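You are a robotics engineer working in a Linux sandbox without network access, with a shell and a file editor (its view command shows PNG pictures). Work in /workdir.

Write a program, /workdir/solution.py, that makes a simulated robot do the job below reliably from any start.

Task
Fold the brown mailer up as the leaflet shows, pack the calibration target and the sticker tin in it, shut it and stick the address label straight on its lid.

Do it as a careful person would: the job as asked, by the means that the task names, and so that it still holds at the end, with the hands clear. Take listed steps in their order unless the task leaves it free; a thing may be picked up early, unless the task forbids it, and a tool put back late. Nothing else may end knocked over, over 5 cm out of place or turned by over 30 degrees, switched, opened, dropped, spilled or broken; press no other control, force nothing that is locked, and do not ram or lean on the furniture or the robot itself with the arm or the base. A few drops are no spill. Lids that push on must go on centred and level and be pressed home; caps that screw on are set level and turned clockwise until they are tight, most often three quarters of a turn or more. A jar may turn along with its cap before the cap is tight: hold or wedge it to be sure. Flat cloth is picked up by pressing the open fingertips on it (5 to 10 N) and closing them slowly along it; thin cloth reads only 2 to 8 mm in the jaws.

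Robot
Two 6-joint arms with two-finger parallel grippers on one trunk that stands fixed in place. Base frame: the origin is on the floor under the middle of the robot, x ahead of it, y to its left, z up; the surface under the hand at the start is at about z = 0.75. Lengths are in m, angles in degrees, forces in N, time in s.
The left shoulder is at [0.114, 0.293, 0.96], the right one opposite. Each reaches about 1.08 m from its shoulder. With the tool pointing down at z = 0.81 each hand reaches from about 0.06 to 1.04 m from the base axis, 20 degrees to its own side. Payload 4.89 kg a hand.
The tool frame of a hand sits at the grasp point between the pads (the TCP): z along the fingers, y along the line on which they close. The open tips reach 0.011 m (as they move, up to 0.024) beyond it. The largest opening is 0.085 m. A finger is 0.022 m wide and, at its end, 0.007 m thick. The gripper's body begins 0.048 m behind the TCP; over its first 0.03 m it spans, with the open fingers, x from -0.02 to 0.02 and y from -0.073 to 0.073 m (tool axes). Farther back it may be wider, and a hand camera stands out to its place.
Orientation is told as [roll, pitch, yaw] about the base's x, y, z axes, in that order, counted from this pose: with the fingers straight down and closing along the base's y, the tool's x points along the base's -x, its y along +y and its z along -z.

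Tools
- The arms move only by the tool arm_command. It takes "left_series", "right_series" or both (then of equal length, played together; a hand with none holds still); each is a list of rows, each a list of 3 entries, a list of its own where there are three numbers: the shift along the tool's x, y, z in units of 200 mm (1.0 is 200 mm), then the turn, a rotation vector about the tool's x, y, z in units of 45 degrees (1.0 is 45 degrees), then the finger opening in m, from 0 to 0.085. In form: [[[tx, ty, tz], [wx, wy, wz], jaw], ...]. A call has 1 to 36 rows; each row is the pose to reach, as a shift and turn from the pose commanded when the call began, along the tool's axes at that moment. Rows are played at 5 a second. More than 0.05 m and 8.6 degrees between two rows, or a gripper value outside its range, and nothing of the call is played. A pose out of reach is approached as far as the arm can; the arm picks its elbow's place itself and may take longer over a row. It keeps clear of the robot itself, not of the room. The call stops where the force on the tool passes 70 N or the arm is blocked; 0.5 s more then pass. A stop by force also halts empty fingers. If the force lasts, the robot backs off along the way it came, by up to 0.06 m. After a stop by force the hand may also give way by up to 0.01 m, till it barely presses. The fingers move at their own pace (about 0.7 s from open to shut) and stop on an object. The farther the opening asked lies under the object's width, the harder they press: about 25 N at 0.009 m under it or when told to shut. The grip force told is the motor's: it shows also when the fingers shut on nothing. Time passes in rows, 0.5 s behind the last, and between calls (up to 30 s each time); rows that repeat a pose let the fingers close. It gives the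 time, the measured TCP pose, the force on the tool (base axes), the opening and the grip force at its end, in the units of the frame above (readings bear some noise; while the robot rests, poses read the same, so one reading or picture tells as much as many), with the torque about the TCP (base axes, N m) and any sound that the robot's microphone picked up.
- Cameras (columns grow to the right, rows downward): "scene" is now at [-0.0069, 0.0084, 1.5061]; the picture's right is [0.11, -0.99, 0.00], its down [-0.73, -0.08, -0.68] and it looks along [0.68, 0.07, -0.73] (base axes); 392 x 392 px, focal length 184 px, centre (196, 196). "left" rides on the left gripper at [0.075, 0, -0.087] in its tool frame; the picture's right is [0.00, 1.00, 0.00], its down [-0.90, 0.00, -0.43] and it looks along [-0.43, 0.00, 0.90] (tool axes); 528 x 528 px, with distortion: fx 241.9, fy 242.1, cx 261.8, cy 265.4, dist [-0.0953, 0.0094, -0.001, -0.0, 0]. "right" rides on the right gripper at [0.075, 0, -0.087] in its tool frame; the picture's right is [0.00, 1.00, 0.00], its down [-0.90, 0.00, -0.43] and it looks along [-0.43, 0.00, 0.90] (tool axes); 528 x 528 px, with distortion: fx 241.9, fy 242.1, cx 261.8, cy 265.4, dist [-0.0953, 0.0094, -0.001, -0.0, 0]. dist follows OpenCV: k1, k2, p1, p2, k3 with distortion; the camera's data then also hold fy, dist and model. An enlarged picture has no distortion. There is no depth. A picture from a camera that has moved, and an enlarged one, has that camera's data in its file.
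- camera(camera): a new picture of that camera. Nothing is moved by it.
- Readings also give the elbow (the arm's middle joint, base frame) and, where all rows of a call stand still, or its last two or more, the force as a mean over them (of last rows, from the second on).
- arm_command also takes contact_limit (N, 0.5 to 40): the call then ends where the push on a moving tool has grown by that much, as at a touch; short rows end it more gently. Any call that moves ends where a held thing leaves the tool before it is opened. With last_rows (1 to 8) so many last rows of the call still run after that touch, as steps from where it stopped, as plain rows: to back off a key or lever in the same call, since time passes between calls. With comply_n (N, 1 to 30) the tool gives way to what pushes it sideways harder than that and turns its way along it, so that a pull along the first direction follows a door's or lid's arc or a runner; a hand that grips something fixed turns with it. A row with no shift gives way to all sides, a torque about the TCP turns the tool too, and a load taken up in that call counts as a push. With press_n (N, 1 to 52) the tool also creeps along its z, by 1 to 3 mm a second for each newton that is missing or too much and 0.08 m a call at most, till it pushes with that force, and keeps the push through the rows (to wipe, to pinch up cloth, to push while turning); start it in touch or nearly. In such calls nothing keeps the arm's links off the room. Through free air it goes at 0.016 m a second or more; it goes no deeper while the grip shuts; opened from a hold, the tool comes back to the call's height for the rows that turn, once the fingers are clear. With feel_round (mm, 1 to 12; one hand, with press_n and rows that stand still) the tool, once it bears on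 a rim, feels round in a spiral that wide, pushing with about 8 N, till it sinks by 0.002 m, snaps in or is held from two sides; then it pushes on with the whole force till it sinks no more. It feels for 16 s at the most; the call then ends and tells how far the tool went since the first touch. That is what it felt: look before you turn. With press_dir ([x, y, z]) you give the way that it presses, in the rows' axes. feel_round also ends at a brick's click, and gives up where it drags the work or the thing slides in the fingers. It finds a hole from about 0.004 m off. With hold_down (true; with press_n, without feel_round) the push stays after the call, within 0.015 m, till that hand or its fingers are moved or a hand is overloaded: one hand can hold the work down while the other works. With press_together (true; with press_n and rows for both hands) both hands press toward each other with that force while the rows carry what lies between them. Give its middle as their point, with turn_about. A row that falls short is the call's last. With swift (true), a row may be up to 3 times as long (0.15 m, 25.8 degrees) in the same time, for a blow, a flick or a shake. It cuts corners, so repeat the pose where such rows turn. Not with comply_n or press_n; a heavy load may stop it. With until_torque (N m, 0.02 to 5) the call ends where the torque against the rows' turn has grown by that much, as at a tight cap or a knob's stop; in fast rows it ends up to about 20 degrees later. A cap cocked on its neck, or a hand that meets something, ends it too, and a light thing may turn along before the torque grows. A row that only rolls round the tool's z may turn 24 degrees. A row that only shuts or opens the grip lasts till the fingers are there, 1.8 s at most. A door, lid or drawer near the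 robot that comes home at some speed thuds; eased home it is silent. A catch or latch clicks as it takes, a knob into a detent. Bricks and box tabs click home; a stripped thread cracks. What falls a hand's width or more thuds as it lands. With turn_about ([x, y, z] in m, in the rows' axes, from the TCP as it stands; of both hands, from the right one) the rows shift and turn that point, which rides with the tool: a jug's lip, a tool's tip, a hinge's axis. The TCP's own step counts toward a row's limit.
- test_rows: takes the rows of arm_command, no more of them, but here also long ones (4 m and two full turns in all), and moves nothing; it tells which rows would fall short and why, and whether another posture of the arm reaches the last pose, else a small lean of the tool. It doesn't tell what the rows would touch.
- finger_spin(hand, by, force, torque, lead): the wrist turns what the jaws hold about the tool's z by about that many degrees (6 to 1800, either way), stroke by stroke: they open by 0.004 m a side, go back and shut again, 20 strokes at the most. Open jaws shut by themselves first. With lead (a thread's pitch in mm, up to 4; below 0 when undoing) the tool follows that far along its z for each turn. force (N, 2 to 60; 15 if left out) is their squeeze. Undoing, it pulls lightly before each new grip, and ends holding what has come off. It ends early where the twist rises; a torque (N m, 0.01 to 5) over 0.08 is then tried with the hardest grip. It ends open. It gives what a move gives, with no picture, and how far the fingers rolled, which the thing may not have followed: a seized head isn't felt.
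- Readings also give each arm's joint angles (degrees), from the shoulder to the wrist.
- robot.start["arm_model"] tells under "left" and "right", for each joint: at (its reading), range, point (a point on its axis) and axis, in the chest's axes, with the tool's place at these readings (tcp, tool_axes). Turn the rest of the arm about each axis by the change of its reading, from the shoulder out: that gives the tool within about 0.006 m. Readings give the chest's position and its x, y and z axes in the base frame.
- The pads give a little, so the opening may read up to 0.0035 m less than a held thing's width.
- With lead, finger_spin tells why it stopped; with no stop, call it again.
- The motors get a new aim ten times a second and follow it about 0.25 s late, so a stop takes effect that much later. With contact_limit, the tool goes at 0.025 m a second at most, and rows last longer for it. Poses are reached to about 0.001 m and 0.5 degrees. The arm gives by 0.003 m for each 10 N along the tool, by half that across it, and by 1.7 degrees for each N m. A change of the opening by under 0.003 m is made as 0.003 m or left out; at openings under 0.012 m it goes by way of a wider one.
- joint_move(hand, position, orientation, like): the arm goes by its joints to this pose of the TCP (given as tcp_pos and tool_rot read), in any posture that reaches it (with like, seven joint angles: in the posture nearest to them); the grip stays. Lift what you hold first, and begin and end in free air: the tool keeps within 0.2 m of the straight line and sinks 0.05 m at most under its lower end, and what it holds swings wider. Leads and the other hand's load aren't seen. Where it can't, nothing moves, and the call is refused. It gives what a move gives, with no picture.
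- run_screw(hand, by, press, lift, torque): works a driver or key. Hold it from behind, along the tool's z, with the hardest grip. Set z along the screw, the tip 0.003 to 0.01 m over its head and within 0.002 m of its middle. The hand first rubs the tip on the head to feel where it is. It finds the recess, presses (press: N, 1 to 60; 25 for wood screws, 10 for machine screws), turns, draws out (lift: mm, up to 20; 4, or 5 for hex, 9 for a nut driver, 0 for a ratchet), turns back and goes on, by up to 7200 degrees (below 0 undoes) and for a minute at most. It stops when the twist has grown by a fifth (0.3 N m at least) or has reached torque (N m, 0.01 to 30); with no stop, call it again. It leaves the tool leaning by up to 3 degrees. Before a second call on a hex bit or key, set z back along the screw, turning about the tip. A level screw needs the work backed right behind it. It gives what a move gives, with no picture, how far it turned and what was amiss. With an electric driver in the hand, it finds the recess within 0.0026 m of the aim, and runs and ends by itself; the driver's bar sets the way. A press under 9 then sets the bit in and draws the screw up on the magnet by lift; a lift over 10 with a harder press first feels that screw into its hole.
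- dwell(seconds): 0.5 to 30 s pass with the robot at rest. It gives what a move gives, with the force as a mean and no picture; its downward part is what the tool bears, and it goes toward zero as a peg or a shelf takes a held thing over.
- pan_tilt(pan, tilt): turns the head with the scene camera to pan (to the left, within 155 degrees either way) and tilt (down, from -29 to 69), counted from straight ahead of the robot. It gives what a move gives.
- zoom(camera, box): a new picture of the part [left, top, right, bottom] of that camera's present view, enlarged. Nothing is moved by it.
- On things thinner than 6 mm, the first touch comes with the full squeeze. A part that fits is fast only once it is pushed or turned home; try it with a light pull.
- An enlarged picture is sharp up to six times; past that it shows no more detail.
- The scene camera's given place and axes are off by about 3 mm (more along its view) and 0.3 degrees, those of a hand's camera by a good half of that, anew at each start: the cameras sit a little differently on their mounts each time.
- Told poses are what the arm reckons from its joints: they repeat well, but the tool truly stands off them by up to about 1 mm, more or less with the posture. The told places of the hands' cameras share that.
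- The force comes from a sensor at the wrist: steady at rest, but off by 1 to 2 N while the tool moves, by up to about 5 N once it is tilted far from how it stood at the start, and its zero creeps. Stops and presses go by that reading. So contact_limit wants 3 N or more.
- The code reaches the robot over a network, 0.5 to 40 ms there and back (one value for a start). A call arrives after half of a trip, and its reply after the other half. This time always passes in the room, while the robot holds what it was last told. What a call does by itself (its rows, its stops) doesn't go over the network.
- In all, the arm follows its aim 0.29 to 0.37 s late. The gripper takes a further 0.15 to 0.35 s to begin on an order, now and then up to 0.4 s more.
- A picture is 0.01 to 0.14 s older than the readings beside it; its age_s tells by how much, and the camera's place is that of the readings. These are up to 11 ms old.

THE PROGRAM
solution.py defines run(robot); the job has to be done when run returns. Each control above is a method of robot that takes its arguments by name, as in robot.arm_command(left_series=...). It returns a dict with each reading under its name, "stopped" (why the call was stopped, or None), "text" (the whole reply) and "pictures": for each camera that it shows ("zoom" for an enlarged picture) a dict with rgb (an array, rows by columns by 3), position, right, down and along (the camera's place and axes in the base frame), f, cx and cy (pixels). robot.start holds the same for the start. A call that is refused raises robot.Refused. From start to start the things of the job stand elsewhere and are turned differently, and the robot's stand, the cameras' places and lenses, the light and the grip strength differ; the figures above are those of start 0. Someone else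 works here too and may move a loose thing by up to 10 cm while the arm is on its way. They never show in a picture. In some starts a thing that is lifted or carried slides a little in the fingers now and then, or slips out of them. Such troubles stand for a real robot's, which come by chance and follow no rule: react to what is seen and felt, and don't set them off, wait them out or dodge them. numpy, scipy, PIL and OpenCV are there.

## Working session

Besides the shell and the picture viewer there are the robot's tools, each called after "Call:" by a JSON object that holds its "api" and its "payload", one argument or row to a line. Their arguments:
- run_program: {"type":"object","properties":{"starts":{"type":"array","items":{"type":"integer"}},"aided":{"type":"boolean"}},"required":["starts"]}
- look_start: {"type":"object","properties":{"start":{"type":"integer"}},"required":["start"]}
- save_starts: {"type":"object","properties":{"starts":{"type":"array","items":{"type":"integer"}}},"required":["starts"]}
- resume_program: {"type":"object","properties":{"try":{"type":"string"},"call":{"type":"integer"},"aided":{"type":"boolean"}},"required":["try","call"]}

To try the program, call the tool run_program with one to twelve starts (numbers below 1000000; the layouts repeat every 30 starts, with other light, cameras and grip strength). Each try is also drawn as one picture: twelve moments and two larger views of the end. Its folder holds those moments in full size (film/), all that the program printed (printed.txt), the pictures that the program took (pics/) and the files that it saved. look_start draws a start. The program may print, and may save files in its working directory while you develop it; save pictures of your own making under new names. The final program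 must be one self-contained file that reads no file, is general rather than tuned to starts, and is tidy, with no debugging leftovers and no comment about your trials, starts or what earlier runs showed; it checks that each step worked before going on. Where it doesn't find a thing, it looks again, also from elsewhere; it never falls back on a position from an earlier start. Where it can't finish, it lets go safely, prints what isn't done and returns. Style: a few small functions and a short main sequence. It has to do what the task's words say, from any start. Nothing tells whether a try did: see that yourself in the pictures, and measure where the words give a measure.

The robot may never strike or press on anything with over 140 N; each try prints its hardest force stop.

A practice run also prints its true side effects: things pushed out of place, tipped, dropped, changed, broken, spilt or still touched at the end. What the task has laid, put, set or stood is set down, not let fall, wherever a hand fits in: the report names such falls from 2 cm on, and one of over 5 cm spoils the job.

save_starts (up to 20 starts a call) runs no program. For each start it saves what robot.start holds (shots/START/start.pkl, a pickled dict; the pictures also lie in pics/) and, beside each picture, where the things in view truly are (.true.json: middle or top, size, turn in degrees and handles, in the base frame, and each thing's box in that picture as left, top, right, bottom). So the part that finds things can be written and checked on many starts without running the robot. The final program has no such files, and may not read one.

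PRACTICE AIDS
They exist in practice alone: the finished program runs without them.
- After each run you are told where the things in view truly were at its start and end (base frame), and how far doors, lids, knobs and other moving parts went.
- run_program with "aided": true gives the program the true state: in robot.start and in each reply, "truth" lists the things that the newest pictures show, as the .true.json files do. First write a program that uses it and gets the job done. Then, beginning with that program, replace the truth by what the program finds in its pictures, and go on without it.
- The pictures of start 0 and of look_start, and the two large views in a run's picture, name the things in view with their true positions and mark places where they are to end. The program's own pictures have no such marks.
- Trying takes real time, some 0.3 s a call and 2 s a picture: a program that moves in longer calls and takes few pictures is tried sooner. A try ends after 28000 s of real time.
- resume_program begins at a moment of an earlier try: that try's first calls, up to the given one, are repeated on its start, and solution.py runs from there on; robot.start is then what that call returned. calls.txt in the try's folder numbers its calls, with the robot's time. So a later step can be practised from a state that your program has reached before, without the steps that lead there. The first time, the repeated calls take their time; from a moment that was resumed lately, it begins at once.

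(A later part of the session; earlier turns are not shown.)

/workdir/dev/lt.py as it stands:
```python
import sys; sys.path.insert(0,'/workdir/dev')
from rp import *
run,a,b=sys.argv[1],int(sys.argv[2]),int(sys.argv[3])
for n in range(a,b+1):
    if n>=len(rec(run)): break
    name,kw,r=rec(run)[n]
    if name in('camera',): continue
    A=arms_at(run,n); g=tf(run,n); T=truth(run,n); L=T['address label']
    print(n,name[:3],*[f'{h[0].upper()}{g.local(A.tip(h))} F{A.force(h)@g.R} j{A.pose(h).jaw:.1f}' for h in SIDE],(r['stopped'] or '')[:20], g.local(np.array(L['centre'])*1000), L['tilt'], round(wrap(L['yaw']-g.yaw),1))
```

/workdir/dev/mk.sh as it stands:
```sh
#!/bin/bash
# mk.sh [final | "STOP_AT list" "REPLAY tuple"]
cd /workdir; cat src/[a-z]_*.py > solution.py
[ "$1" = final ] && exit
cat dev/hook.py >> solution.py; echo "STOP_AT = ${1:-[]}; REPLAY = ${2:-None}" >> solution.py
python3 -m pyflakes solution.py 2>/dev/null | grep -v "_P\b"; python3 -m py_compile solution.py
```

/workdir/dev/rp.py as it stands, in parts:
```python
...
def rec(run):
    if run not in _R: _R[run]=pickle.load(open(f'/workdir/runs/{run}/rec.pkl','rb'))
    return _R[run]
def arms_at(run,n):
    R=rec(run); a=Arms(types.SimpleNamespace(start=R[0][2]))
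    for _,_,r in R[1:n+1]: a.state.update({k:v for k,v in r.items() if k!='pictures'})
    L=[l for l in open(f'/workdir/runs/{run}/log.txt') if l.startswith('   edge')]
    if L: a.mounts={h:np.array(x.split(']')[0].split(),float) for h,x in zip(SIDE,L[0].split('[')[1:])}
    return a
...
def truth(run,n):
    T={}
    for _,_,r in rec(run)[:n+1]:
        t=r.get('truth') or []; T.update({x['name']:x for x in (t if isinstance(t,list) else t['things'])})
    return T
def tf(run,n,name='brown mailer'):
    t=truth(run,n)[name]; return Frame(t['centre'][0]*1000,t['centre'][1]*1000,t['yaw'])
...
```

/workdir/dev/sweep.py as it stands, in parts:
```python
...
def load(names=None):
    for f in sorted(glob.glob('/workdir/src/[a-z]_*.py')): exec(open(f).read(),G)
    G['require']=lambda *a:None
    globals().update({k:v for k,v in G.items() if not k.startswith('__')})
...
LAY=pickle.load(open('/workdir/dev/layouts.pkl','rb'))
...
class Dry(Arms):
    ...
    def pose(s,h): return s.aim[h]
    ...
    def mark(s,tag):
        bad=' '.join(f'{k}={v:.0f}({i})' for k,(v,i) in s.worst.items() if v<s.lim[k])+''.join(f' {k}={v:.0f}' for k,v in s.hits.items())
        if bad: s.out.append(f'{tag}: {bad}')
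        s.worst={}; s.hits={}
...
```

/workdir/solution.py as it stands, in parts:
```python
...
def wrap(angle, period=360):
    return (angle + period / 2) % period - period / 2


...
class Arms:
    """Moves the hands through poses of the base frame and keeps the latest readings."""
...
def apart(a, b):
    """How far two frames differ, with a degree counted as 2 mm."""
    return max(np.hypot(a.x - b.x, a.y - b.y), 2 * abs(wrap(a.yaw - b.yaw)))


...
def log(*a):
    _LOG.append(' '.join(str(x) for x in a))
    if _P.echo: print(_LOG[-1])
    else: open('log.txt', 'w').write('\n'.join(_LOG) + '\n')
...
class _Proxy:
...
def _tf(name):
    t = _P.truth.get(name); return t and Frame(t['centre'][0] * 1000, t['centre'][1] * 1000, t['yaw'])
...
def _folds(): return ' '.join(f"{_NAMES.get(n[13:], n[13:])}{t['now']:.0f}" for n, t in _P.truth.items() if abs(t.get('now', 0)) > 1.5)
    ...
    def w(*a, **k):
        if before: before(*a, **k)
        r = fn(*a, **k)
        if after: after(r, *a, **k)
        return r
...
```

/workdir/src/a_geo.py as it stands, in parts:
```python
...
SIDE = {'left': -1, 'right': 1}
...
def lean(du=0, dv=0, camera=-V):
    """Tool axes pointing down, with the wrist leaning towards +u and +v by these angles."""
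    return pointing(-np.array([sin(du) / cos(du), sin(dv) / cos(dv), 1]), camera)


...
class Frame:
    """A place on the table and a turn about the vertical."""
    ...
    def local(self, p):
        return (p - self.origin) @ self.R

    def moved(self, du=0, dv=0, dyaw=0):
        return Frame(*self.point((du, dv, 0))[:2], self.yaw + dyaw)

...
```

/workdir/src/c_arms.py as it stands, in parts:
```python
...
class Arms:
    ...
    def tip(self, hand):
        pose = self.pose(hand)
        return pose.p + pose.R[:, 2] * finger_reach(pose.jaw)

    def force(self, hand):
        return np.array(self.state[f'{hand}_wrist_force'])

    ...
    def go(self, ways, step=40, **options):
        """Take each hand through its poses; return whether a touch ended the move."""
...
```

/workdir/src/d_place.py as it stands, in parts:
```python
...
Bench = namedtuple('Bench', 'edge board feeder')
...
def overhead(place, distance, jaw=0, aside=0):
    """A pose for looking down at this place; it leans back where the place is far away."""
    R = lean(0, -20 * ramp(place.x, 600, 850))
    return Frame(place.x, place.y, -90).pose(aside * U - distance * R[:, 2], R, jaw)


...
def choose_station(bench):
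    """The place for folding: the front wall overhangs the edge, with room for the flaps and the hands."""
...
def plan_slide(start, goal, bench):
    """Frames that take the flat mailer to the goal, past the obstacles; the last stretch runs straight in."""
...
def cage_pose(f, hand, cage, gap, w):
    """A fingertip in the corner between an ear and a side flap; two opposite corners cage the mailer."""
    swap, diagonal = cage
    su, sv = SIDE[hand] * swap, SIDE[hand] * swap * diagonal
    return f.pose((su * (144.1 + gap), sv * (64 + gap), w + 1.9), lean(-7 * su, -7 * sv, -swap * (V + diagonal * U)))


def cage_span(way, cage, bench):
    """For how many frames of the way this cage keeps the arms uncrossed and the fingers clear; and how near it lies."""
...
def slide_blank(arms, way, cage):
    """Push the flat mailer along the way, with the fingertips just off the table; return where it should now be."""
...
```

```bash
cd /workdir; python3 dev/lt.py 056_start19 272 282; tail -n 4 runs/056_start19/log.txt | cut -c1-150; cat runs/054_start16/log.txt | head -30 | cut -c1-170
```

```text
272 arm L[  9.2  53.  135.3] F[-0.6  0.9  0. ] j0.0 R[20.1 -7.9 75.1] F[0.8 2.2 0.6] j0.3  [20.9  3.4 70. ] 26 0.0
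273 arm L[30.6 10.8 70.3] F[-1.6  1.2 -0.8] j0.0 R[20.2 -7.9 75. ] F[1.2 2.3 0.8] j0.3  [20.9  3.4 70. ] 26 0.0
274 arm L[30.7 10.6 63.2] F[-0.4  0.7  1.5] j0.0 R[20.3 -7.3 73.6] F[ 1.   2.5 -0.6] j0.3 stopped in row 7 (le [20.9  3.4 71. ] 48 0.0
275 arm L[30.5 10.4 62.3] F[-0.5 -0.9  8.7] j0.0 R[20.1 -4.8 77.3] F[ 1.5  2.2 -0.7] j14.0  [21.   2.4 69. ] 40 0.0
276 arm L[30.6 10.5 62.3] F[-0.5 -0.3  8.7] j0.0 R[ 20.5 -35.1  83.5] F[ 1.4  2.7 -0.2] j14.0  [21.  -0.6 61. ] 8 0.0
277 arm L[30.6 10.6 62.3] F[-0.5  0.2  8. ] j0.0 R[220.6   5.7 239.7] F[-0.6 -0.2  0.9] j0.0  [21.  -0.6 61. ] 8 0.0
278 arm L[30.6 10.7 84. ] F[-0.7  1.1  0. ] j0.0 R[220.4   5.9 239.5] F[-0.6  0.1  1. ] j0.0  [21.  -0.6 59. ] 3 0.0
279 arm L[21.4 -0.8 75.3] F[-0.4  0.5  0.7] j0.0 R[220.3   5.9 239.4] F[-0.4 -0.2  0.9] j0.0  [21.  -0.6 59. ] 3 0.0
280 arm L[21.5 -0.5 59.3] F[0.3 1.  1.3] j0.0 R[220.4   5.9 239.5] F[-0.4 -0.5  1.1] j0.0 stopped in row 12 (l [21.  -0.6 59. ] 3 0.0
281 arm L[21.5 -0.8 75.6] F[-0.3  1.2 -0.1] j0.0 R[220.4   5.9 239.5] F[-0.3 -0.3  1.1] j0.0  [21.  -0.6 59. ] 3 0.0
282 arm L[45.1 14.4 64.8] F[-0.5  0.7 -0.1] j0.0 R[220.4   5.9 239.5] F[-0.6 -0.5  0.4] j0.0  [21.  -0.6 59. ] 3 0.0
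   #287 mailer (555.7,60.4,-91.1) err(0.6,-0.3,-0.1) sup 0.98 | Rfe89 Lin91 front89 Lbe89 Ltop88 Lwing96 Lout90 Rout90 Rtop84 Rin95 back91 Rbe90 Lfe89
   #290 label (556.1,39.6,-91.0) err(0.4,1.2,0.0) tilt3 sup 0.95
PRINT The mailer is folded, packed, shut and labelled.
end #290 604s real 159s cpu 34s | Rfe89 Lin91 front89 Lbe89 Ltop88 Lwing96 Lout90 Rout90 Rtop84 Rin95 back91 Rbe90 Lfe89 lid92 Rwing96 tuck88
#0 0s survey
   #4 feeder (639.6,-336.2,270.2) err(-1.8,-3.4,0.2) sup 0.64
   edge 492.0 -90.0 board (667.4,379.2,30.0) err(1.3,-0.6,0.0) blank (707.9,-11.6,176.6) err(0.0,0.6,-0.4) [-0.37 -0.44  3.51  0.09 -0.05 -0.01] [-0.38  0.32  4.17 -0.02 
   #12 mailer (708.2,-11.8,176.6) err(-0.3,0.7,-0.4) sup 0.97 | 
#12 20s slide_to_station
   #16 mailer (708.1,-10.9,176.7) err(-0.1,-0.1,-0.3) sup 0.78 | 
#16 28s slide_blank
   #25 mailer (627.9,-40.3,-119.2) err(99.6,49.7,48.8) sup 0.09 | 
   #29 mailer (715.2,28.2,-167.8) err(-0.0,0.8,0.2) sup 0.95 | 
#29 61s slide_to_station
   #33 mailer (715.1,28.3,-167.5) err(0.0,0.7,0.5) sup 0.76 | 
#33 76s slide_blank
   #36 stopped in row 29 (right hand): the force on the tool changed by as mu
   #41 mailer (630.1,44.9,-125.3) err(0.0,0.1,-0.3) sup 0.92 | 
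#41 98s slide_to_station
   #45 mailer (630.2,44.3,-125.0) err(0.4,0.6,-0.0) sup 0.78 | 
#45 106s slide_blank
   #53 mailer (522.1,61.9,-94.1) err(1.1,0.1,-0.1) sup 0.95 | 
#53 123s raise_front_wall
   #56 stopped in row 3 (left hand): the force on the tool changed by as much
   #65 mailer (523.1,62.4,-94.4) err(0.6,0.1,-0.4) sup 0.96 front=85 | front83
#65 153s crease_back_wall
   #68 stopped in row 3 (left hand): the force on the tool changed by as much
   #79 mailer (522.8,62.6,-94.4) err(0.4,0.8,-0.4) sup 0.96 front=80 back=36 lid=4 | back38 front79
#79 186s raise_back_wall
   #82 stopped in row 3 (right hand): the force on the tool changed by as muc
   #93 mailer (521.5,63.1,-93.8) err(-0.1,0.5,0.2) sup 0.89 front=80 back=87 lid=2 | back87 Rbe-12 Lbe-12 front79
#93 221s hold_front_wall left
#96 229s fold_ears left
   #105 mailer (514.7,59.0,-90.5) err(1.0,-0.3,-0.5) sup 0.92 front=81 back=77 lid=1 | back78 Rbe-12 Lbe81 front80 Lfe89
```

View /workdir/runs/056_start19/film.png

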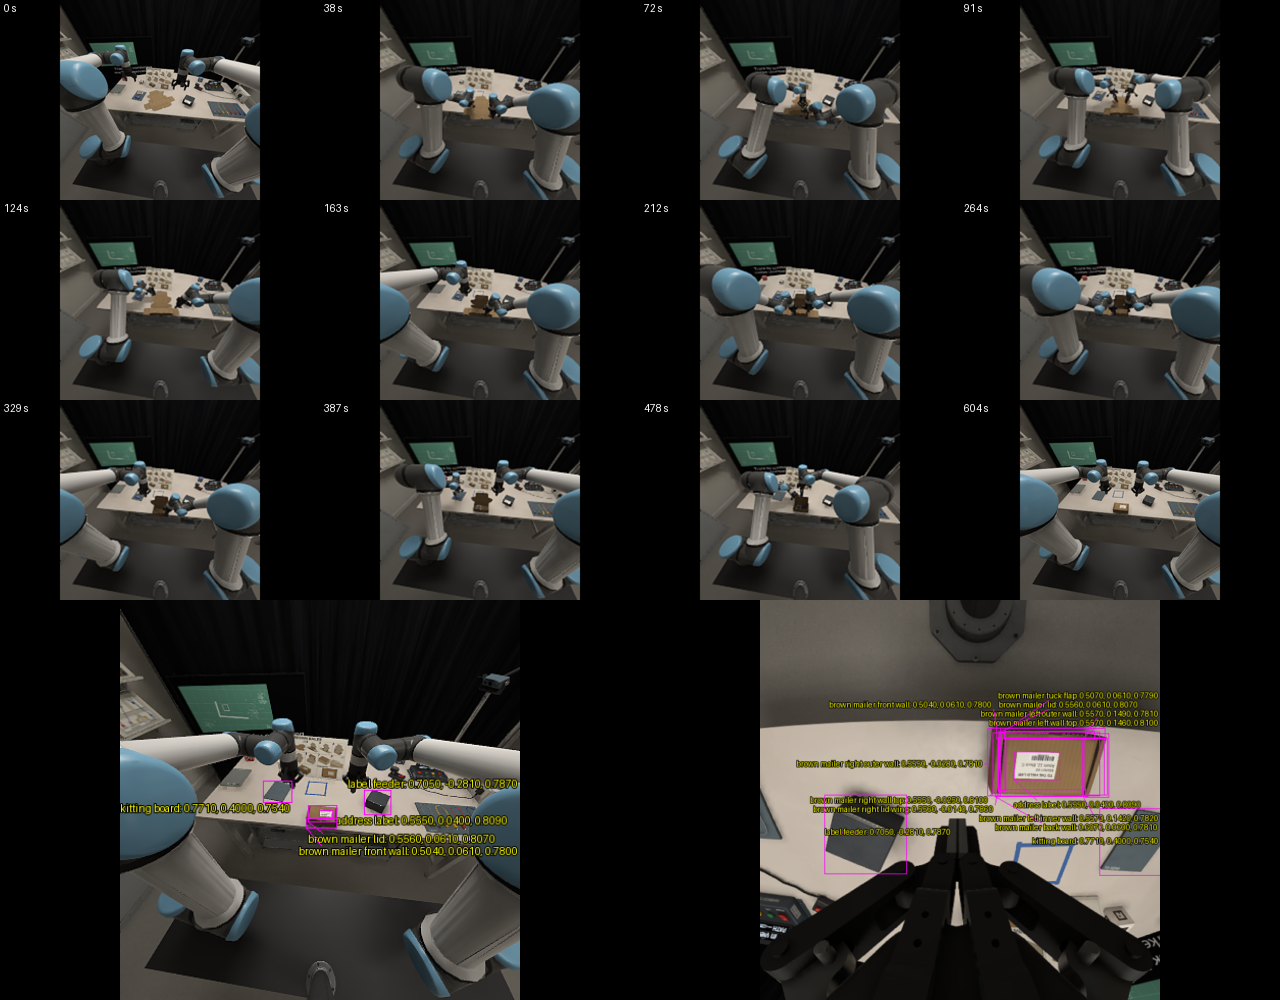

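```bash
cd /workdir; cat > /tmp/t.py <<'E'
import sys; sys.path.insert(0,'/workdir/dev')
from rp import *
run='054_start16'
for n in range(12,54):
    name,kw,r=rec(run)[n]
    A=arms_at(run,n); g=tf(run,n)
    rows=len(kw.get('left_series') or kw.get('right_series') or [])
    if name=='arm_command': print(n,'%.0fs'%r['time_s'],rows,'(%.0f,%.0f,%.0f)'%(g.x,g.y,g.yaw),*[f'{h[0].upper()}{A.tip(h)-(0,0,750)} loc{g.local(A.tip(h))[:2]} F{A.force(h)}' for h in SIDE],(r['stopped'] or '')[:30])
T=truth(run,50)
for k in ('label feeder','kitting board','address label'): print(k,T[k])
E
python3 /tmp/t.py
```

```text
13 27s 20 (708,-11,177) L[865.5  50.6  72.3] loc[-154.   -69.7] F[0.9 0.8 0.7] R[553.1 -75.3  70.8] loc[151.3  72.3] F[-0.6  0.1  0. ] 
17 30s 3 (708,-11,177) L[863.9  51.5  13.6] loc[-152.5  -70.5] F[0.8 0.1 1.3] R[552.4 -74.6  13.8] loc[152.1  71.6] F[-1.2 -0.2  0.5] 
18 32s 4 (708,-11,177) L[864.   51.5   2.9] loc[-152.5  -70.6] F[0.  0.6 1.1] R[552.5 -74.    2.6] loc[152.  71.] F[-0.6  0.   0.2] 
19 50s 36 (715,29,-168) L[473.  206.9   3. ] loc[ 199.7 -224.3] F[ 0.2 -1.1  1.2] R[577.5 -85.    2.7] loc[158.2  82.9] F[-0.1  0.4  0. ] 
20 52s 4 (715,29,-168) L[446.3 206.5   3.1] loc[ 225.9 -229.5] F[ 0.7  0.1 -0.1] R[577.5 -85.1   2.6] loc[158.2  83. ] F[-0.3  0.2 -0.2] 
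21 54s 4 (715,29,-168) L[441.7 211.  112.4] loc[ 229.5 -234.8] F[ 1.1 -0.9  0.6] R[581.7 -89.8 111.2] loc[155.1  88.4] F[-0.9 -0.6 -0.8] 
22 56s 6 (715,29,-168) L[511.9 210.6 240.6] loc[ 160.9 -219.9] F[0.  0.  0.7] R[511.5 -89.4 240.4] loc[223.7  73.5] F[-0.1 -0.5  0.2] 
26 60s 3 (715,29,-168) L[511.6 210.4 329.6] loc[ 161.2 -219.7] F[-0.6 -0.6 -0.1] R[512.7 -90.3 329.9] loc[222.7  74.6] F[-0.1 -0.5 -0.1] 
30 75s 18 (715,29,-168) L[848.5 130.5  72.6] loc[-151.6  -71.5] F[0.2 0.1 2. ] R[581.3 -75.   71.5] loc[152.4  73.9] F[-0.6 -0.1  0.1] 
34 78s 3 (715,29,-168) L[848.5 130.5  14. ] loc[-151.6  -71.6] F[0.2 0.6 0.5] R[581.4 -73.8  13.5] loc[152.   72.8] F[-0.8 -0.1  0.2] 
35 80s 4 (715,29,-168) L[848.7 130.6   2.6] loc[-151.9  -71.6] F[0.3 0.8 1.3] R[581.8 -73.6   2.8] loc[151.6  72.7] F[-1.1  0.6  0.5] 
36 93s 36 (583,57,-106) L[556.7 214.2   2.4] loc[-143.8  -68.6] F[0.  3.2 0.9] R[605.8 -94.6   2.3] loc[139.4  63.7] F[-1.4 -2.2  0.6] stopped in row 29 (right hand)
37 95s 5 (630,45,-125) L[544.8 212.  112. ] loc[ -88.  -165.6] F[ 0.4 -0.6  0.8] R[ 599.6 -114.9  111.6] loc[148.4  66.8] F[-0.7  0.6 -0.9] 
38 97s 8 (630,45,-125) L[572.2 199.2 239.6] loc[ -93.2 -135.8] F[ 0.3 -0.7 -0.2] R[ 572.6 -101.8  240.2] loc[153.2  37.2] F[ 0.1 -0.3 -0.2] 
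42 104s 13 (630,45,-125) L[660.4 210.5  72.8] loc[-153.  -70.] F[0.1 0.1 2.2] R[ 601.  -121.5   71.4] loc[153.   71.7] F[-0.5  0.6  0.2] 
46 108s 3 (630,45,-125) L[659.2 210.6  13.3] loc[-152.4  -71. ] F[ 0.9 -0.3  1.7] R[ 600.8 -120.6   13.6] loc[152.4  71. ] F[-1.   0.9 -0.1] 
47 109s 4 (630,45,-125) L[659.  210.3   2.5] loc[-152.  -71.] F[ 0.4 -1.3  1. ] R[ 600.5 -120.8    2.7] loc[152.7  71. ] F[-0.9  0.5  0.2] 
48 119s 20 (522,63,-94) L[446.2 205.2   3.1] loc[-136.6  -85.5] F[ 0.1 -1.4  1.1] R[577.1 -85.7   3. ] loc[144.5  65.4] F[-0.9 -0.2  0.1] 
49 120s 4 (522,63,-94) L[442.1 209.7 112.6] loc[-140.8  -89.9] F[ 0.2 -1.   0. ] R[581.6 -90.  112.4] loc[148.5  70.1] F[-1.   1.5 -0.1] 
50 122s 6 (522,63,-94) L[512.7 209.7 240.3] loc[-145.7  -19.6] F[-0.1  0.4  0.9] R[511.2 -89.7 240. ] loc[153.1  -0.1] F[-0.1 -0.1 -0.7] 
label feeder {'name': 'label feeder', 'centre': [0.643, -0.338, 0.787], 'size': [0.12, 0.118, 0.075], 'yaw': -90.0, 'tilt': 0, 'foot_top_z': [0.75, 0.825]}
kitting board {'name': 'kitting board', 'centre': [0.666, 0.379, 0.754], 'size': [0.15, 0.19, 0.008], 'yaw': 30.0, 'tilt': 0, 'foot_top_z': [0.75, 0.758]}
address label {'name': 'address label', 'centre': [0.582, -0.338, 0.825], 'size': [0.07, 0.044, 0.0], 'yaw': -90.0, 'tilt': 0, 'foot_top_z': [0.825, 0.826]}
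```

```bash
cd /workdir; dev/mk.sh "['raise_front_wall']" "('054_start16',18)"; cat >> solution.py <<'E'
_go = Arms.go
def _slow(self, ways, step=40, **o):
    if o.get('contact_limit') != 25: return _go(self, ways, step, **o)
    for k in range(0, len(ways['left']), 2):
        t = _go(self, {h: w[k:k+2] for h, w in ways.items()}, step, **o)
        g = _tf('brown mailer')
        log(k, '(%.0f,%.0f,%.0f)' % (g.x, g.y, g.yaw), *[f'{h[0]}{g.local(self.tip(h)).round(1)} F{(self.force(h) @ g.R).round(1)}' for h in SIDE], _folds())
        if t: return t
Arms.go = _slow
E
```

```text
(no output)
```

Call:
{"api": "resume_program", "payload": {
  "try": "054_start16",
  "call": 18,
  "aided": true
}}

```text
start 16: the program ran to its end; ended at 91 s after 40 calls; force stops 0; side effects: none; picture: runs/057_start16/film.png
truly, at the start (base frame, m): brown mailer middle [0.708, -0.011, 0.751], turned 177.0 degrees; calibration target middle [0.685, 0.346, 0.766], turned 35.0 degrees; brown mailer inside top [0.707, -0.015, 0.753], turned 177.0 degrees; sticker tin middle [0.642, 0.421, 0.766], turned 23.0 degrees; address label middle [0.582, -0.338, 0.825], turned -90.0 degrees; label feeder middle [0.643, -0.338, 0.787], turned -90.0 degrees; brown mailer tuck flap middle [0.694, -0.245, 0.751], turned to -0.0 degrees (shut 90.0, open 0.0); brown mailer right lid wing middle [0.6, -0.165, 0.751], turned to 0.0 degrees (shut 90.0, open 0.0); brown mailer lid middle [0.698, -0.17, 0.751], turned to -0.0 degrees (shut 90.0, open 0.0); kitting board middle [0.666, 0.379, 0.754], turned 30.0 degrees; brown mailer back wall middle [0.703, -0.092, 0.751], turned to -0.0 degrees (shut 90.0, open 0.0); brown mailer right back ear middle [0.596, -0.084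, 0.751], turned to 0.0 degrees (shut 90.0, open 0.0); brown mailer left lid wing middle [0.796, -0.176, 0.751], turned to 0.0 degrees (shut 90.0, open 0.0); brown mailer left back ear middle [0.81, -0.096, 0.751], turned to 0.0 degrees (shut 90.0, open 0.0); brown mailer right outer wall middle [0.59, -0.004, 0.751], turned to -0.0 degrees (shut 90.0, open 0.0); brown mailer right wall top middle [0.558, -0.002, 0.751], turned to -0.0 degrees (shut 90.0, open 0.0)
truly, at the end (base frame, m): brown mailer middle [0.528, 0.067, 0.752], turned -96.0 degrees; calibration target middle [0.685, 0.346, 0.766], turned 35.0 degrees; brown mailer inside top [0.532, 0.066, 0.753], turned -96.0 degrees; sticker tin middle [0.642, 0.421, 0.766], turned 23.0 degrees; address label middle [0.582, -0.338, 0.825], turned -90.0 degrees; brown mailer right wall top middle [0.513, -0.082, 0.752], turned to 0.1 degrees (shut 90.0, open 0.0); brown mailer right inner wall middle [0.509, -0.114, 0.752], turned to 0.0 degrees (shut 90.0, open 0.0); brown mailer left wall top middle [0.544, 0.216, 0.752], turned to -0.0 degrees (shut 90.0, open 0.0); brown mailer right outer wall middle [0.516, -0.05, 0.752], turned to -0.0 degrees (shut 90.0, open 0.0); brown mailer left outer wall middle [0.54, 0.183, 0.752], turned to 0.0 degrees (shut 90.0, open 0.0); brown mailer left inner wall middle [0.547, 0.247, 0.752], turned to -0.0 degrees (shut 90.0, open 0.0); brown mailer left front ear middle [0.461, 0.182, 0.75], turned to -1.6 degrees (shut 90.0, open 0.0); brown mailer right back ear middle [0.596, -0.048, 0.752], turned to -0.0 degrees (shut 90.0, open 0.0); brown mailer right front ear middle [0.438, -0.032, 0.751], turned to 0.0 degrees (shut 90.0, open 0.0); brown mailer left back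 ear middle [0.618, 0.165, 0.752], turned to 0.0 degrees (shut 90.0, open 0.0); brown mailer front wall middle [0.448, 0.075, 0.751], turned to -1.5 degrees (shut 90.0, open 0.0)
truly, parts that move: brown mailer tuck flap turns from 90 (shut) to 0 (open) degrees: -0 at the start, -0 to -0 on the way, -0 at the end; brown mailer right lid wing turns from 90 (shut) to 0 (open) degrees: 0 at the start, 0 to 0 on the way, 0 at the end; brown mailer lid turns from 90 (shut) to 0 (open) degrees: -0 at the start, -0 to -0 on the way, -0 at the end; brown mailer back wall turns from 90 (shut) to 0 (open) degrees: -0 at the start, -0.9 to -0 on the way, -0.1 at the end; brown mailer right back ear turns from 90 (shut) to 0 (open) degrees: 0 at the start, -0.2 to 0.2 on the way, -0 at the end; brown mailer left lid wing turns from 90 (shut) to 0 (open) degrees: 0 at the start, 0 to 0 on the way, 0 at the end; brown mailer left back ear turns from 90 (shut) to 0 (open) degrees: 0 at the start, 0 to 0 on the way, 0 at the end; brown mailer right outer wall turns from 90 (shut) to 0 (open) degrees: -0 at the start, -0 to 0.1 on the way, -0 at the end
```

```bash
cd /workdir; tail -n +7 runs/057_start16/log.txt | cut -c1-170
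```

```text
#16 28s slide_blank
0 (708,-11,177) l[-146.1  -64.5    2.5] F[-0.1 -1.3  0.4] r[145.7  64.9   2.4] F[ 1.2 -0.   0. ] 
2 (698,0,-179) l[-144.1  -72.5    2.4] F[-2.3 -0.7  0.3] r[144.8  65.1   2.3] F[ 2.1  0.8 -0.5] 
4 (688,12,-173) l[-144.2  -72.1    2.4] F[-2.5 -1.   0.8] r[145.3  63.6   2.6] F[ 1.5  0.5 -0.3] 
6 (677,20,-167) l[-144.3  -71.5    2. ] F[-1.  -1.2  1.3] r[145.3  64.2   2.3] F[ 1.2 -0.4 -0.4] 
8 (666,23,-161) l[-144.   -71.4    2.7] F[-0.7 -0.2 -0.1] r[145.2  65.5   2.5] F[ 0.9 -0.7 -0.6] 
10 (655,23,-155) l[-143.7  -72.1    2.5] F[-1.9 -0.3  0.6] r[144.3  65.9   2.5] F[ 1.6 -0.4  0.5] 
12 (644,24,-149) l[-143.6  -72.4    2.5] F[-0.5  0.2  0.3] r[144.4  66.5   2.3] F[ 1.2 -0.6  0.1] 
14 (633,26,-143) l[-143.9  -73.2    2.7] F[-1.4 -0.3  1. ] r[143.8  66.2   2.5] F[ 1.8 -0.7 -0.1] 
16 (622,31,-136) l[-144.6  -70.2    3. ] F[ 0.2 -0.2  1. ] r[144.9  64.    2.7] F[ 1.1 -1.   0.1] 
18 (611,35,-130) l[-145.1  -71.6    2.8] F[-0.5  0.1  0.4] r[144.6  64.1   3. ] F[ 1.4 -1.   0.1] 
20 (603,39,-125) l[-142.4  -76.     4.5] F[-0.7  1.2  4.7] r[144.1  64.3   2.3] F[ 1.  -1.5 -0.2] 
22 (593,43,-120) l[-139.6  -80.5    4.5] F[1.4 2.4 5.9] r[143.9  66.9   2.6] F[ 0.9 -1.   0.1] 
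24 (583,47,-114) l[-137.8  -83.4    4.9] F[-0.3  1.4  5.9] r[144.3  66.7   2.8] F[ 0.  -1.1 -0.5] 
26 (574,51,-108) l[-136.3  -87.3    4.7] F[-0.7  2.   5.6] r[143.9  66.    2.6] F[-0.1 -0.8  0.1] 
28 (564,57,-101) l[-136.3  -88.1    4.6] F[0.1 2.3 6.6] r[144.5  63.9   3. ] F[ 0.6 -0.7  0.3] 
30 (552,64,-95) l[-135.1  -90.6    4.4] F[0.5 2.5 6.5] r[143.7  65.3   2.5] F[ 0.1 -0.9  0.1] front-2
32 (536,65,-96) l[-132.2  -96.7    2.9] F[1.4 1.2 1.8] r[144.7  64.4   2.3] F[ 0.4 -0.1  0.1] front-3
34 (530,66,-97) l[-129.3  -99.7    3.3] F[0.4 0.6 1.3] r[144.1  65.6   2.4] F[-0.3 -0.5 -0.3] front-2
   #41 mailer (530.4,65.4,-97.2) err(0.6,0.5,-0.2) sup 0.95 | front-2
#41 72s slide_to_station
   #45 mailer (531.0,64.7,-96.9) err(1.1,1.2,0.1) sup 0.77 | front-2
#45 76s slide_blank
0 (531,66,-97) l[-145.5  -65.2    3. ] F[ 0.5 -0.4  0.5] r[146.2  64.2   2.8] F[-0.5 -1.   0.2] front-2
2 (531,64,-96) l[-143.9  -66.5    2.8] F[-0.1 -0.6  0.5] r[144.   71.    2.6] F[-0.4 -1.   0.2] 
4 (533,63,-94) l[-142.9  -65.8    2.9] F[ 0.1 -0.2  0.7] r[144.6  72.7   2.7] F[-0.1 -0.7 -0.2] Lfe-2
6 (534,64,-94) l[-137.6  -70.4    2.9] F[-0.2  0.5  0.7] r[143.6  80.7   3. ] F[ 0.2 -1.6  0.3] Lfe-2
8 (531,65,-94) l[-134.9  -87.1    3.1] F[1.  0.1 1.1] r[145.9  64.4   2.8] F[-0.4 -0.7  0.2] Lfe-2
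10 (528,67,-96) l[-129.7  -95.1    2.9] F[-0.1  0.6  1.1] r[146.5  65.6   2.7] F[-0.6 -0.2  0.1] Lfe-2
   #58 mailer (528.2,65.8,-96.2) err(1.1,0.3,-0.2) sup 0.95 | Lfe-2
#58 91s raise_front_wall
dev stop
end #58 91s real 106s cpu 8s | Lfe-2
```

```bash
cd /workdir; cat > dev/slides.py <<'E'
import sys,re,glob; sys.path.insert(0,'/workdir/dev')
from rp import *
for d in sorted(glob.glob('/workdir/runs/0*')):
    run=d.split('/')[-1]
    if int(run[:3])<int(sys.argv[1]): continue
    try: R=rec(run)
    except Exception: continue
    if 'REPLAY = (' in open(d+'/solution.py').read(): continue
    for l in open(d+'/log.txt'):
        m=re.match(r'#(\d+) \d+s slide_blank',l)
        if not m: continue
        n=int(m[1]); g=tf(run,n); A=arms_at(run,n+2); tip=g.local(A.tip('left'))
        k=n+3
        while R[k][1].get('contact_limit')==25: k+=1
        e=tf(run,k); B=arms_at(run,k-1); e0=tf(run,k-1)
        sw=wrap(e.yaw-g.yaw)
        print(run,n,'swing %4.0f'%sw,'move',g.local(e.origin)[:2].round(),'diag',int(np.sign(tip[0]*tip[1])),'MATCH' if tip[0]*tip[1]*sw<0 else 'anti ','end',*[e0.local(B.tip(h)).round() for h in SIDE],'F %.0f %.0f'%tuple(np.linalg.norm(B.force(h)) for h in SIDE),'jump %.0f'%apart(e,e0),'STOP' if R[k-1][2]['stopped'] else '')
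E
python3 dev/slides.py 40
```

```text
046_start10 16 swing   22 move [  6. -91.] diag 1 anti  end [-112. -124.    3.] [145.  66.   2.] F 1 0 jump 0 
046_start10 28 swing    8 move [ 13. -21.] diag 1 anti  end [-138.  -84.    2.] [144.  67.   3.] F 1 1 jump 0 
046_start11 16 swing  -42 move [-145.  -54.] diag 1 MATCH end [-134.  -91.    3.] [144.  66.   3.] F 1 1 jump 0 
046_start11 28 swing    1 move [2. 3.] diag 1 anti  end [-141.  -66.    3.] [143.  82.   3.] F 1 1 jump 0 
046_start11 40 swing    0 move [-1. -5.] diag 1 anti  end [-137.  -87.    3.] [144.  65.   3.] F 1 1 jump 0 
046_start11 52 swing    2 move [1. 4.] diag -1 MATCH end [-144.   68.    3.] [146. -66.   3.] F 1 1 jump 0 
050_start4 16 swing    7 move [  40. -100.] diag 1 anti  end [-130.  -98.    3.] [143.  66.   3.] F 0 1 jump 0 
050_start5 16 swing   52 move [ 54. -32.] diag 1 anti  end [-128. -132.    3.] [127.  61.   4.] F 1 2 jump 0 
050_start5 28 swing    9 move [ -0. -21.] diag 1 anti  end [-144.  -89.    3.] [138.  61.   4.] F 1 4 jump 1 
050_start6 16 swing   10 move [ -32. -107.] diag 1 anti  end [-144.  -72.    2.] [145.  64.   3.] F 0 1 jump 1 
050_start7 16 swing   62 move [143.  95.] diag 1 anti  end [-144.  -89.    2.] [141.  64.   3.] F 6 6 jump 50 
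050_start7 29 swing   17 move [ 27. -42.] diag 1 anti  end [-139.  -87.    3.] [144.  66.   3.] F 1 1 jump 0 
051_start12 16 swing   35 move [170. -63.] diag 1 anti  end [-122. -100.    3.] [153.  62.   3.] F 0 1 jump 0 
051_start41 16 swing  -37 move [-124.  -48.] diag 1 MATCH end [-158.  -95.    3.] [132.  36.   4.] F 1 6 jump 1 
051_start41 28 swing    4 move [ -0. -14.] diag -1 MATCH end [-156.   61.    3.] [125. -90.   2.] F 1 1 jump 0 
051_start5 16 swing   57 move [ 69. -48.] diag 1 anti  end [-134. -100.    3.] [137.  71.   4.] F 1 5 jump 0 
051_start5 28 swing    2 move [-6.  0.] diag 1 anti  end [-132.  -95.    3.] [145.  65.   3.] F 1 2 jump 0 
051_start7 16 swing   71 move [173.  95.] diag 1 anti  end [-113. -122.    2.] [144.  66.   3.] F 2 1 jump 0 
051_start7 29 swing    7 move [  9. -17.] diag 1 anti  end [-135.  -91.    3.] [145.  66.   3.] F 1 1 jump 0 
054_start15 16 swing   20 move [  24. -117.] diag 1 anti  end [-130. -100.    3.] [145.  65.   3.] F 0 0 jump 0 
054_start15 28 swing    1 move [ 0. -2.] diag 1 anti  end [-132.  -96.    3.] [145.  65.   2.] F 1 1 jump 0 
054_start16 16 swing   15 move [ -5. -40.] diag 1 anti  end [ 226. -229.    3.] [158.  83.   3.] F 1 0 jump 0 
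054_start16 33 swing   43 move [ 80. -33.] diag 1 anti  end [-144.  -69.    2.] [139.  64.   2.] F 3 3 jump 49 STOP
054_start16 45 swing   31 move [ 47. -99.] diag 1 anti  end [-137.  -85.    3.] [144.  65.   3.] F 2 1 jump 0 
054_start17 16 swing  -21 move [-78. -76.] diag -1 anti  end [-143.   61.    4.] [139. -91.   3.] F 5 1 jump 0 
054_start19 16 swing  -21 move [ -37. -137.] diag -1 anti  end [-144.   65.    3.] [ 125. -106.    3.] F 1 1 jump 0 
054_start19 28 swing   -2 move [-2. -5.] diag -1 anti  end [-144.   66.    3.] [131. -96.   3.] F 1 1 jump 0 
054_start8 16 swing  -18 move [-97. -60.] diag -1 anti  end [-153.   62.    3.] [122. -98.   3.] F 1 0 jump 0 
054_start9 16 swing   -2 move [ 39. -91.] diag -1 anti  end [-145.   65.    2.] [139. -81.   3.] F 0 1 jump 0 
```

```bash
cd /workdir; cat dev/sw_all.py | head -60; python3 - <<'E'
import pickle
L=pickle.load(open('/workdir/dev/layouts.pkl','rb')); print(type(L)); k=list(L)[0]; print(k, L[k] if not isinstance(L[k],dict) else {a:str(b)[:100] for a,b in list(L[k].items())[:6]})
E
```

```text
import sys; sys.path.insert(0,"/workdir/dev")
import sweep
from sweep import *
from multiprocessing import Pool
G=sweep.G
def one(s):
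    d=LAY[s]; b=Bench(Frame(d['edge'],0,-90),Frame(*d['board']),Frame(*d['feeder'])); f=choose_station(b)
    a=Dry(d['edge'],b.feeder,b.board); a.clicked=set(); a.pinches_card=lambda h:True; G["holds_label"]=lambda a:not getattr(a,"label_there",True); a.state={'left_grip_force':20}; a.tip=lambda h:a.aim[h].p+a.aim[h].R[:,2]*24
    G['sight_mailer']=lambda v,near,folds,*k:Sighting(near,folds,1); G['misfit']=lambda *k:0; 
    cf=ORIG['covered_floor']
    G['sight_item']=lambda v,item,floor,near,reach,**k:Frame(*d['target' if item is TARGET else 'tin']) if floor==8 else near
    G['holds']=lambda a,item:a.aim['left'].jaw==item.width-10; G['find_feeder']=lambda v,near,r:near; G['sight_label']=lambda v,near,*k:near
    def hook(n):
        fn=ORIG[n]
        def w(*k,**kw):
            if n=='take_label': a.label_there=False
            a.mark('before '+n)
            try: r=fn(*k,**kw)
            except ValueError:
                if n!='covered_floor': raise
                r=1e5
            if n=="lock_side_wall": a.clicked.add(k[2])
            if n=='take_label': r=True
            a.mark(n+''.join(' '+x for x in k if isinstance(x,str))); return r
        G[n]=w
    for n in ORIG: hook(n)
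    a.go({h:[overhead(f,240,aside=SIDE[h]*135)] for h in SIDE}); a.worst={}; a.low=[]
    M=Mailer(a,b,f); G["fold_tray"](a,M); low=f.local(np.vstack(a.low))
    pickle.dump(low,open(f'/tmp/low{s}.pkl','wb'))
    G['pack'](a,TARGET,M,b); G['pack'](a,TIN,M,b)
    G['shut'](M); G['stick_label'](a,M,b)
    return f'{s} edge {d["edge"]} y={f.y:.0f} t={a.time:.0f} '+'; '.join(o for o in a.out)
ORIG={n:G[n] for n in 'raise_front_wall crease_back_wall raise_back_wall hold_front_wall fold_ears right_back_wall raise_side_wall lock_side_wall find_item pick put covered_floor fold_wing crease_tuck close_lid find_label take_label lay_label press_label'.split()}
if __name__=='__main__':
    for o in Pool().imap(one,[int(a) for a in sys.argv[1:]] or range(20)): print(o,flush=True)
<class 'dict'>
0 {'edge': '490', 'mailer': '(668.0, 173.0, -119.0)', 'label': '(674.0, -185.0, -76.0)', 'feeder': '(np.float64(733.1880393028358), np.float64(-170.24276436842027), -76.0)', 'board': '(772.0, 468.0, -107.0)', 'target': '(735.0, 479.0, -102.0)'}
```

```bash
cd /workdir; cat dev/sweep.py
```

```text
"""offline replay of src steps"""
import sys,pickle,glob,numpy as np
sys.path.insert(0,'/workdir/dev')
import geo, fake as FK
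G={}
def load(names=None):
    for f in sorted(glob.glob('/workdir/src/[a-z]_*.py')): exec(open(f).read(),G)
    G['require']=lambda *a:None
    globals().update({k:v for k,v in G.items() if not k.startswith('__')})
load()
LAY=pickle.load(open('/workdir/dev/layouts.pkl','rb'))
def m(p): return (p.p/1000,p.R,p.jaw/1000)
def rect_gap(P,f,l,w,h):
    q=np.abs(f.local(P)-[0,0,h/2])-[l/2,w/2,h/2]; return (np.linalg.norm(np.maximum(q,0),axis=1)+np.minimum(q.max(1),0))
_HP={}
def hand_pts(pose):
    j=int(round(pose.jaw/5)*5)
    if j not in _HP: _HP[j]=np.vstack([geo.box_pts(c,R,h,.012) for n,c,R,h in geo.hand_boxes(j/1000)])*1000
    return _HP[j]@pose.R.T+pose.p
RAD={'fore':68,'w1':60,'w2':55,'w3':45}
class Dry(Arms):
    lim={'reach':-.5,'joint':3,'body':10,'arms':30,'hands':7,'table':12,'feeder':10,'board':4,'mailer':4}
    def __init__(s,edge=490,feeder=None,board=None,start=4):
        st=pickle.load(open(f'/workdir/shots/{start}/start.pkl','rb'))
        s.q={h:np.array(st[h+'_joint angles'])[geo.IDX] for h in SIDE}; s.aim={h:Pose(FK.fk(h,s.q[h])[0]*1000,FK.fk(h,s.q[h])[1],85) for h in SIDE}
        s.edge,s.feeder,s.board=edge,feeder,board; s.worst={}; s.out=[]; s.time=0; s.clicked={'left','right'}; s.trail=[]; s.low=[]; s.box=None; s.hits={}
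    def keep(s,k,v,info=''):
        if k not in s.worst or v<s.worst[k][0]: s.worst[k]=(v,info)
    def pose(s,h): return s.aim[h]
    def force(s,h): return np.zeros(3)
    def wait(s,t): s.time+=t
    def look(s,*h): s.time+=.8; return []
    def play(s,rows,**o):
        n=len(next(iter(rows.values()))); s.time+=.5+.2*n
        for i in range(n):
            for h,path in rows.items():
                po=s.aim[h]=path[i]
                if i%2 and i<n-1 and not getattr(s,'fine',0): continue
                q,e,_=geo.ik(h,po.p/1000,po.R,s.q[h]); s.keep('reach',-e*1000,h[0])
                if e<.002: s.q[h]=q
                v,k=FK.margins(h,q); s.keep('joint',v,h[0]+str(k)); C=geo.capsules(h,q); s.keep('body',FK.body_gap(C)*1000,h[0])
                s.keep('table',FK.table_link_gap(C,s.edge/1000)*1000,h[0]); P=hand_pts(po); s.low.append(P[P[:,2]<TABLE+90])
                far=P[(P-po.p)@po.R[:,2]<-10]; qq=np.c_[s.edge-far[:,0],far[:,2]-TABLE]; s.keep('table',(np.linalg.norm(np.maximum(qq,0),axis=1)+np.minimum(qq.max(1),0)).min()+6,h[0]+' hand')
                if s.feeder:
                    s.keep('feeder',min(rect_gap(P,s.feeder,120,118,75).min(),rect_gap(P,s.feeder.moved(0,-61),70,44,1).min() if 0 else 999),h[0])
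                    if getattr(s,'label_there',True): s.keep('feeder',rect_gap(P-[0,0,75],s.feeder.moved(0,-61),70,44,1).min(),h[0]+' label')
                    for nm,a,b,r in C:
                        if nm in RAD: s.keep('feeder',rect_gap(np.linspace(a,b,8)*1000,s.feeder.moved(0,-12),120,142,75).min()-RAD[nm],h[0]+nm)
                if s.board: s.keep('board',min(rect_gap(P,s.board,150,190,8).min(),rect_gap(P,s.board,100,150,25).min()),h[0])
                if s.box:
                    f,folds=s.box; M=getattr(s,'_M',None)
                    if M is None or M[0] is not s.box: M=s._M=(s.box,{nm:panel_pts(nm,f,folds) for nm in PANELS})
                    for (part,pan),d in geo.clear(m(po),M[1],.004).items():
                        if not part.startswith(('pad','tongue')): s.hits[h[0]+':'+part+'/'+pan]=min(s.hits.get(h[0]+':'+part+'/'+pan,9),d*1000)
            if i%3==0 or i==n-1:
                g=geo.arm_gap(s.q['left'],s.q['right']); s.keep('arms',g[0]*1000,g[1]+'/'+g[2])
                if np.linalg.norm(s.aim['left'].p-s.aim['right'].p)<220 and (i%6==0 or i==n-1): s.keep('hands',1000*geo.hand_gap(*[m(s.aim[h]) for h in SIDE]))
        return n,False
    def mark(s,tag):
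        bad=' '.join(f'{k}={v:.0f}({i})' for k,(v,i) in s.worst.items() if v<s.lim[k])+''.join(f' {k}={v:.0f}' for k,v in s.hits.items())
        if bad: s.out.append(f'{tag}: {bad}')
        s.worst={}; s.hits={}
_PP={}
def panel_pts(nm,f,folds):
    so=dict(zip(PANELS,mailer_shape(folds)))[nm]; k=len(so)//2; mid=(so[:k]+so[k:])/2
    if nm not in _PP:
        flat=PANELS[nm][3][:k,:2]; P=[p for a,b in zip(flat,np.roll(flat,-1,0)) for p in np.linspace(a,b,int(np.linalg.norm(b-a)/3)+2)]
        lo,hi=flat.min(0),flat.max(0); P+=[(u,v) for u in np.arange(lo[0],hi[0],5) for v in np.arange(lo[1],hi[1],5) if cv2.pointPolygonTest(flat.astype(np.float32),(float(u),float(v)),False)>0]
        _PP[nm]=np.c_[np.array(P),np.ones(len(P))]@np.linalg.pinv(np.c_[flat,np.ones(k)])
    return f.point(_PP[nm]@mid)/1000
```

```bash
cd /workdir; cat > dev/sw_slide.py <<'E'
import sys; sys.path.insert(0,"/workdir/dev")
import sweep
from sweep import *
from multiprocessing import Pool
def one(s):
    d=LAY[s]; b=Bench(Frame(d['edge'],0,-90),Frame(*d['board']),Frame(*d['feeder'])); st=choose_station(b); f=Frame(*d['mailer'])
    way=plan_slide(f,st,b); sw=wrap(st.yaw-f.yaw); out=f'{s} swing {sw:.0f} move {f.local(st.origin)[:2].round()} n={len(way)}'
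    for cage in [(a,c) for a in (-1,1) for c in (-1,1)]:
        span,stretch=cage_span(way,cage,b)
        if span<3: continue
        a=Dry(d['edge'],b.feeder,b.board)
        over=Frame(min(f.moved(0,50).x,700),f.moved(0,50).y,-90)
        a.go({h:[over.pose((k*115,0,300),lean(camera=k*U))] for h,k in SIDE.items()}); a.go({h:[overhead(f,240,aside=k*150)] for h,k in SIDE.items()}); a.worst={}
        a.go({h:[cage_pose(f,h,cage,8,130),cage_pose(f,h,cage,8,70)] for h in SIDE}); e=slide_blank(a,way[:span],cage); a.go({h:[overhead(e,240,aside=k*150)] for h,k in SIDE.items()}); a.mark('')
        out+=f'\n      {cage} {"MATCH" if cage[1]*sw<0 else "anti "} span {span} stretch {-stretch:.0f} {a.out}'
    return out
if __name__=='__main__':
    for o in Pool().imap(one,[int(a) for a in sys.argv[1:]] or range(20)): print(o,flush=True)
E
time python3 dev/sw_slide.py
```

```text
0 swing 29 move [174. -82.] n=25
      (1, -1) MATCH span 25 stretch 687 []
      (1, 1) anti  span 25 stretch 621 []
1 swing -90 move [-206.   86.] n=33
      (-1, 1) MATCH span 3 stretch 732 []
      (1, -1) anti  span 33 stretch 744 []
2 swing 31 move [  65. -144.] n=21
      (1, -1) MATCH span 21 stretch 785 []
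3 swing -17 move [-31. -89.] n=14
      (1, -1) anti  span 14 stretch 520 []
      (1, 1) MATCH span 14 stretch 643 []
4 swing 14 move [  49. -115.] n=18
      (1, -1) MATCH span 18 stretch 630 []
      (1, 1) anti  span 18 stretch 591 []
5 swing 65 move [ 81. -54.] n=26
      (1, 1) anti  span 26 stretch 661 []
6 swing 11 move [ -41. -112.] n=17
      (1, -1) MATCH span 17 stretch 579 []
      (1, 1) anti  span 17 stretch 500 []
7 swing 83 move [203. 100.] n=31
      (1, 1) anti  span 31 stretch 727 []
8 swing -24 move [-117.  -73.] n=19
      (1, -1) anti  span 19 stretch 535 []
      (1, 1) MATCH span 19 stretch 658 []
9 swing -5 move [ 37. -98.] n=16
      (1, -1) anti  span 16 stretch 499 []
      (1, 1) MATCH span 16 stretch 583 []
10 swing 34 move [  41. -107.] n=17
      (1, -1) MATCH span 17 stretch 805 []
      (1, 1) anti  span 17 stretch 671 []
11 swing -37 move [-149.  -66.] n=22
      (1, 1) MATCH span 22 stretch 624 []
12 swing 41 move [193. -68.] n=26
      (1, -1) MATCH span 26 stretch 678 []
      (1, 1) anti  span 26 stretch 573 []
13 swing 70 move [140. -45.] n=28
      (1, 1) anti  span 28 stretch 622 []
14 swing -135 move [-52. 123.] n=46
      (-1, 1) MATCH span 18 stretch 629 [': joint=3(r5)']
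15 swing 27 move [  36. -130.] n=19
      (1, -1) MATCH span 19 stretch 742 []
      (1, 1) anti  span 19 stretch 606 []
16 swing 93 move [199. -61.] n=34
      (-1, -1) MATCH span 5 stretch 767 []
      (1, 1) anti  span 34 stretch 785 []
17 swing -25 move [-84. -87.] n=17
      (1, -1) anti  span 17 stretch 534 []
      (1, 1) MATCH span 17 stretch 671 []
18 swing -31 move [ -90. -158.] n=23
      (1, -1) anti  span 23 stretch 682 []
      (1, 1) MATCH span 23 stretch 817 []
19 swing -29 move [ -52. -152.] n=21
      (1, -1) anti  span 21 stretch 608 []
      (1, 1) MATCH span 21 stretch 745 []
real	0m8.203s
user	0m15.452s
sys	0m0.248s
```

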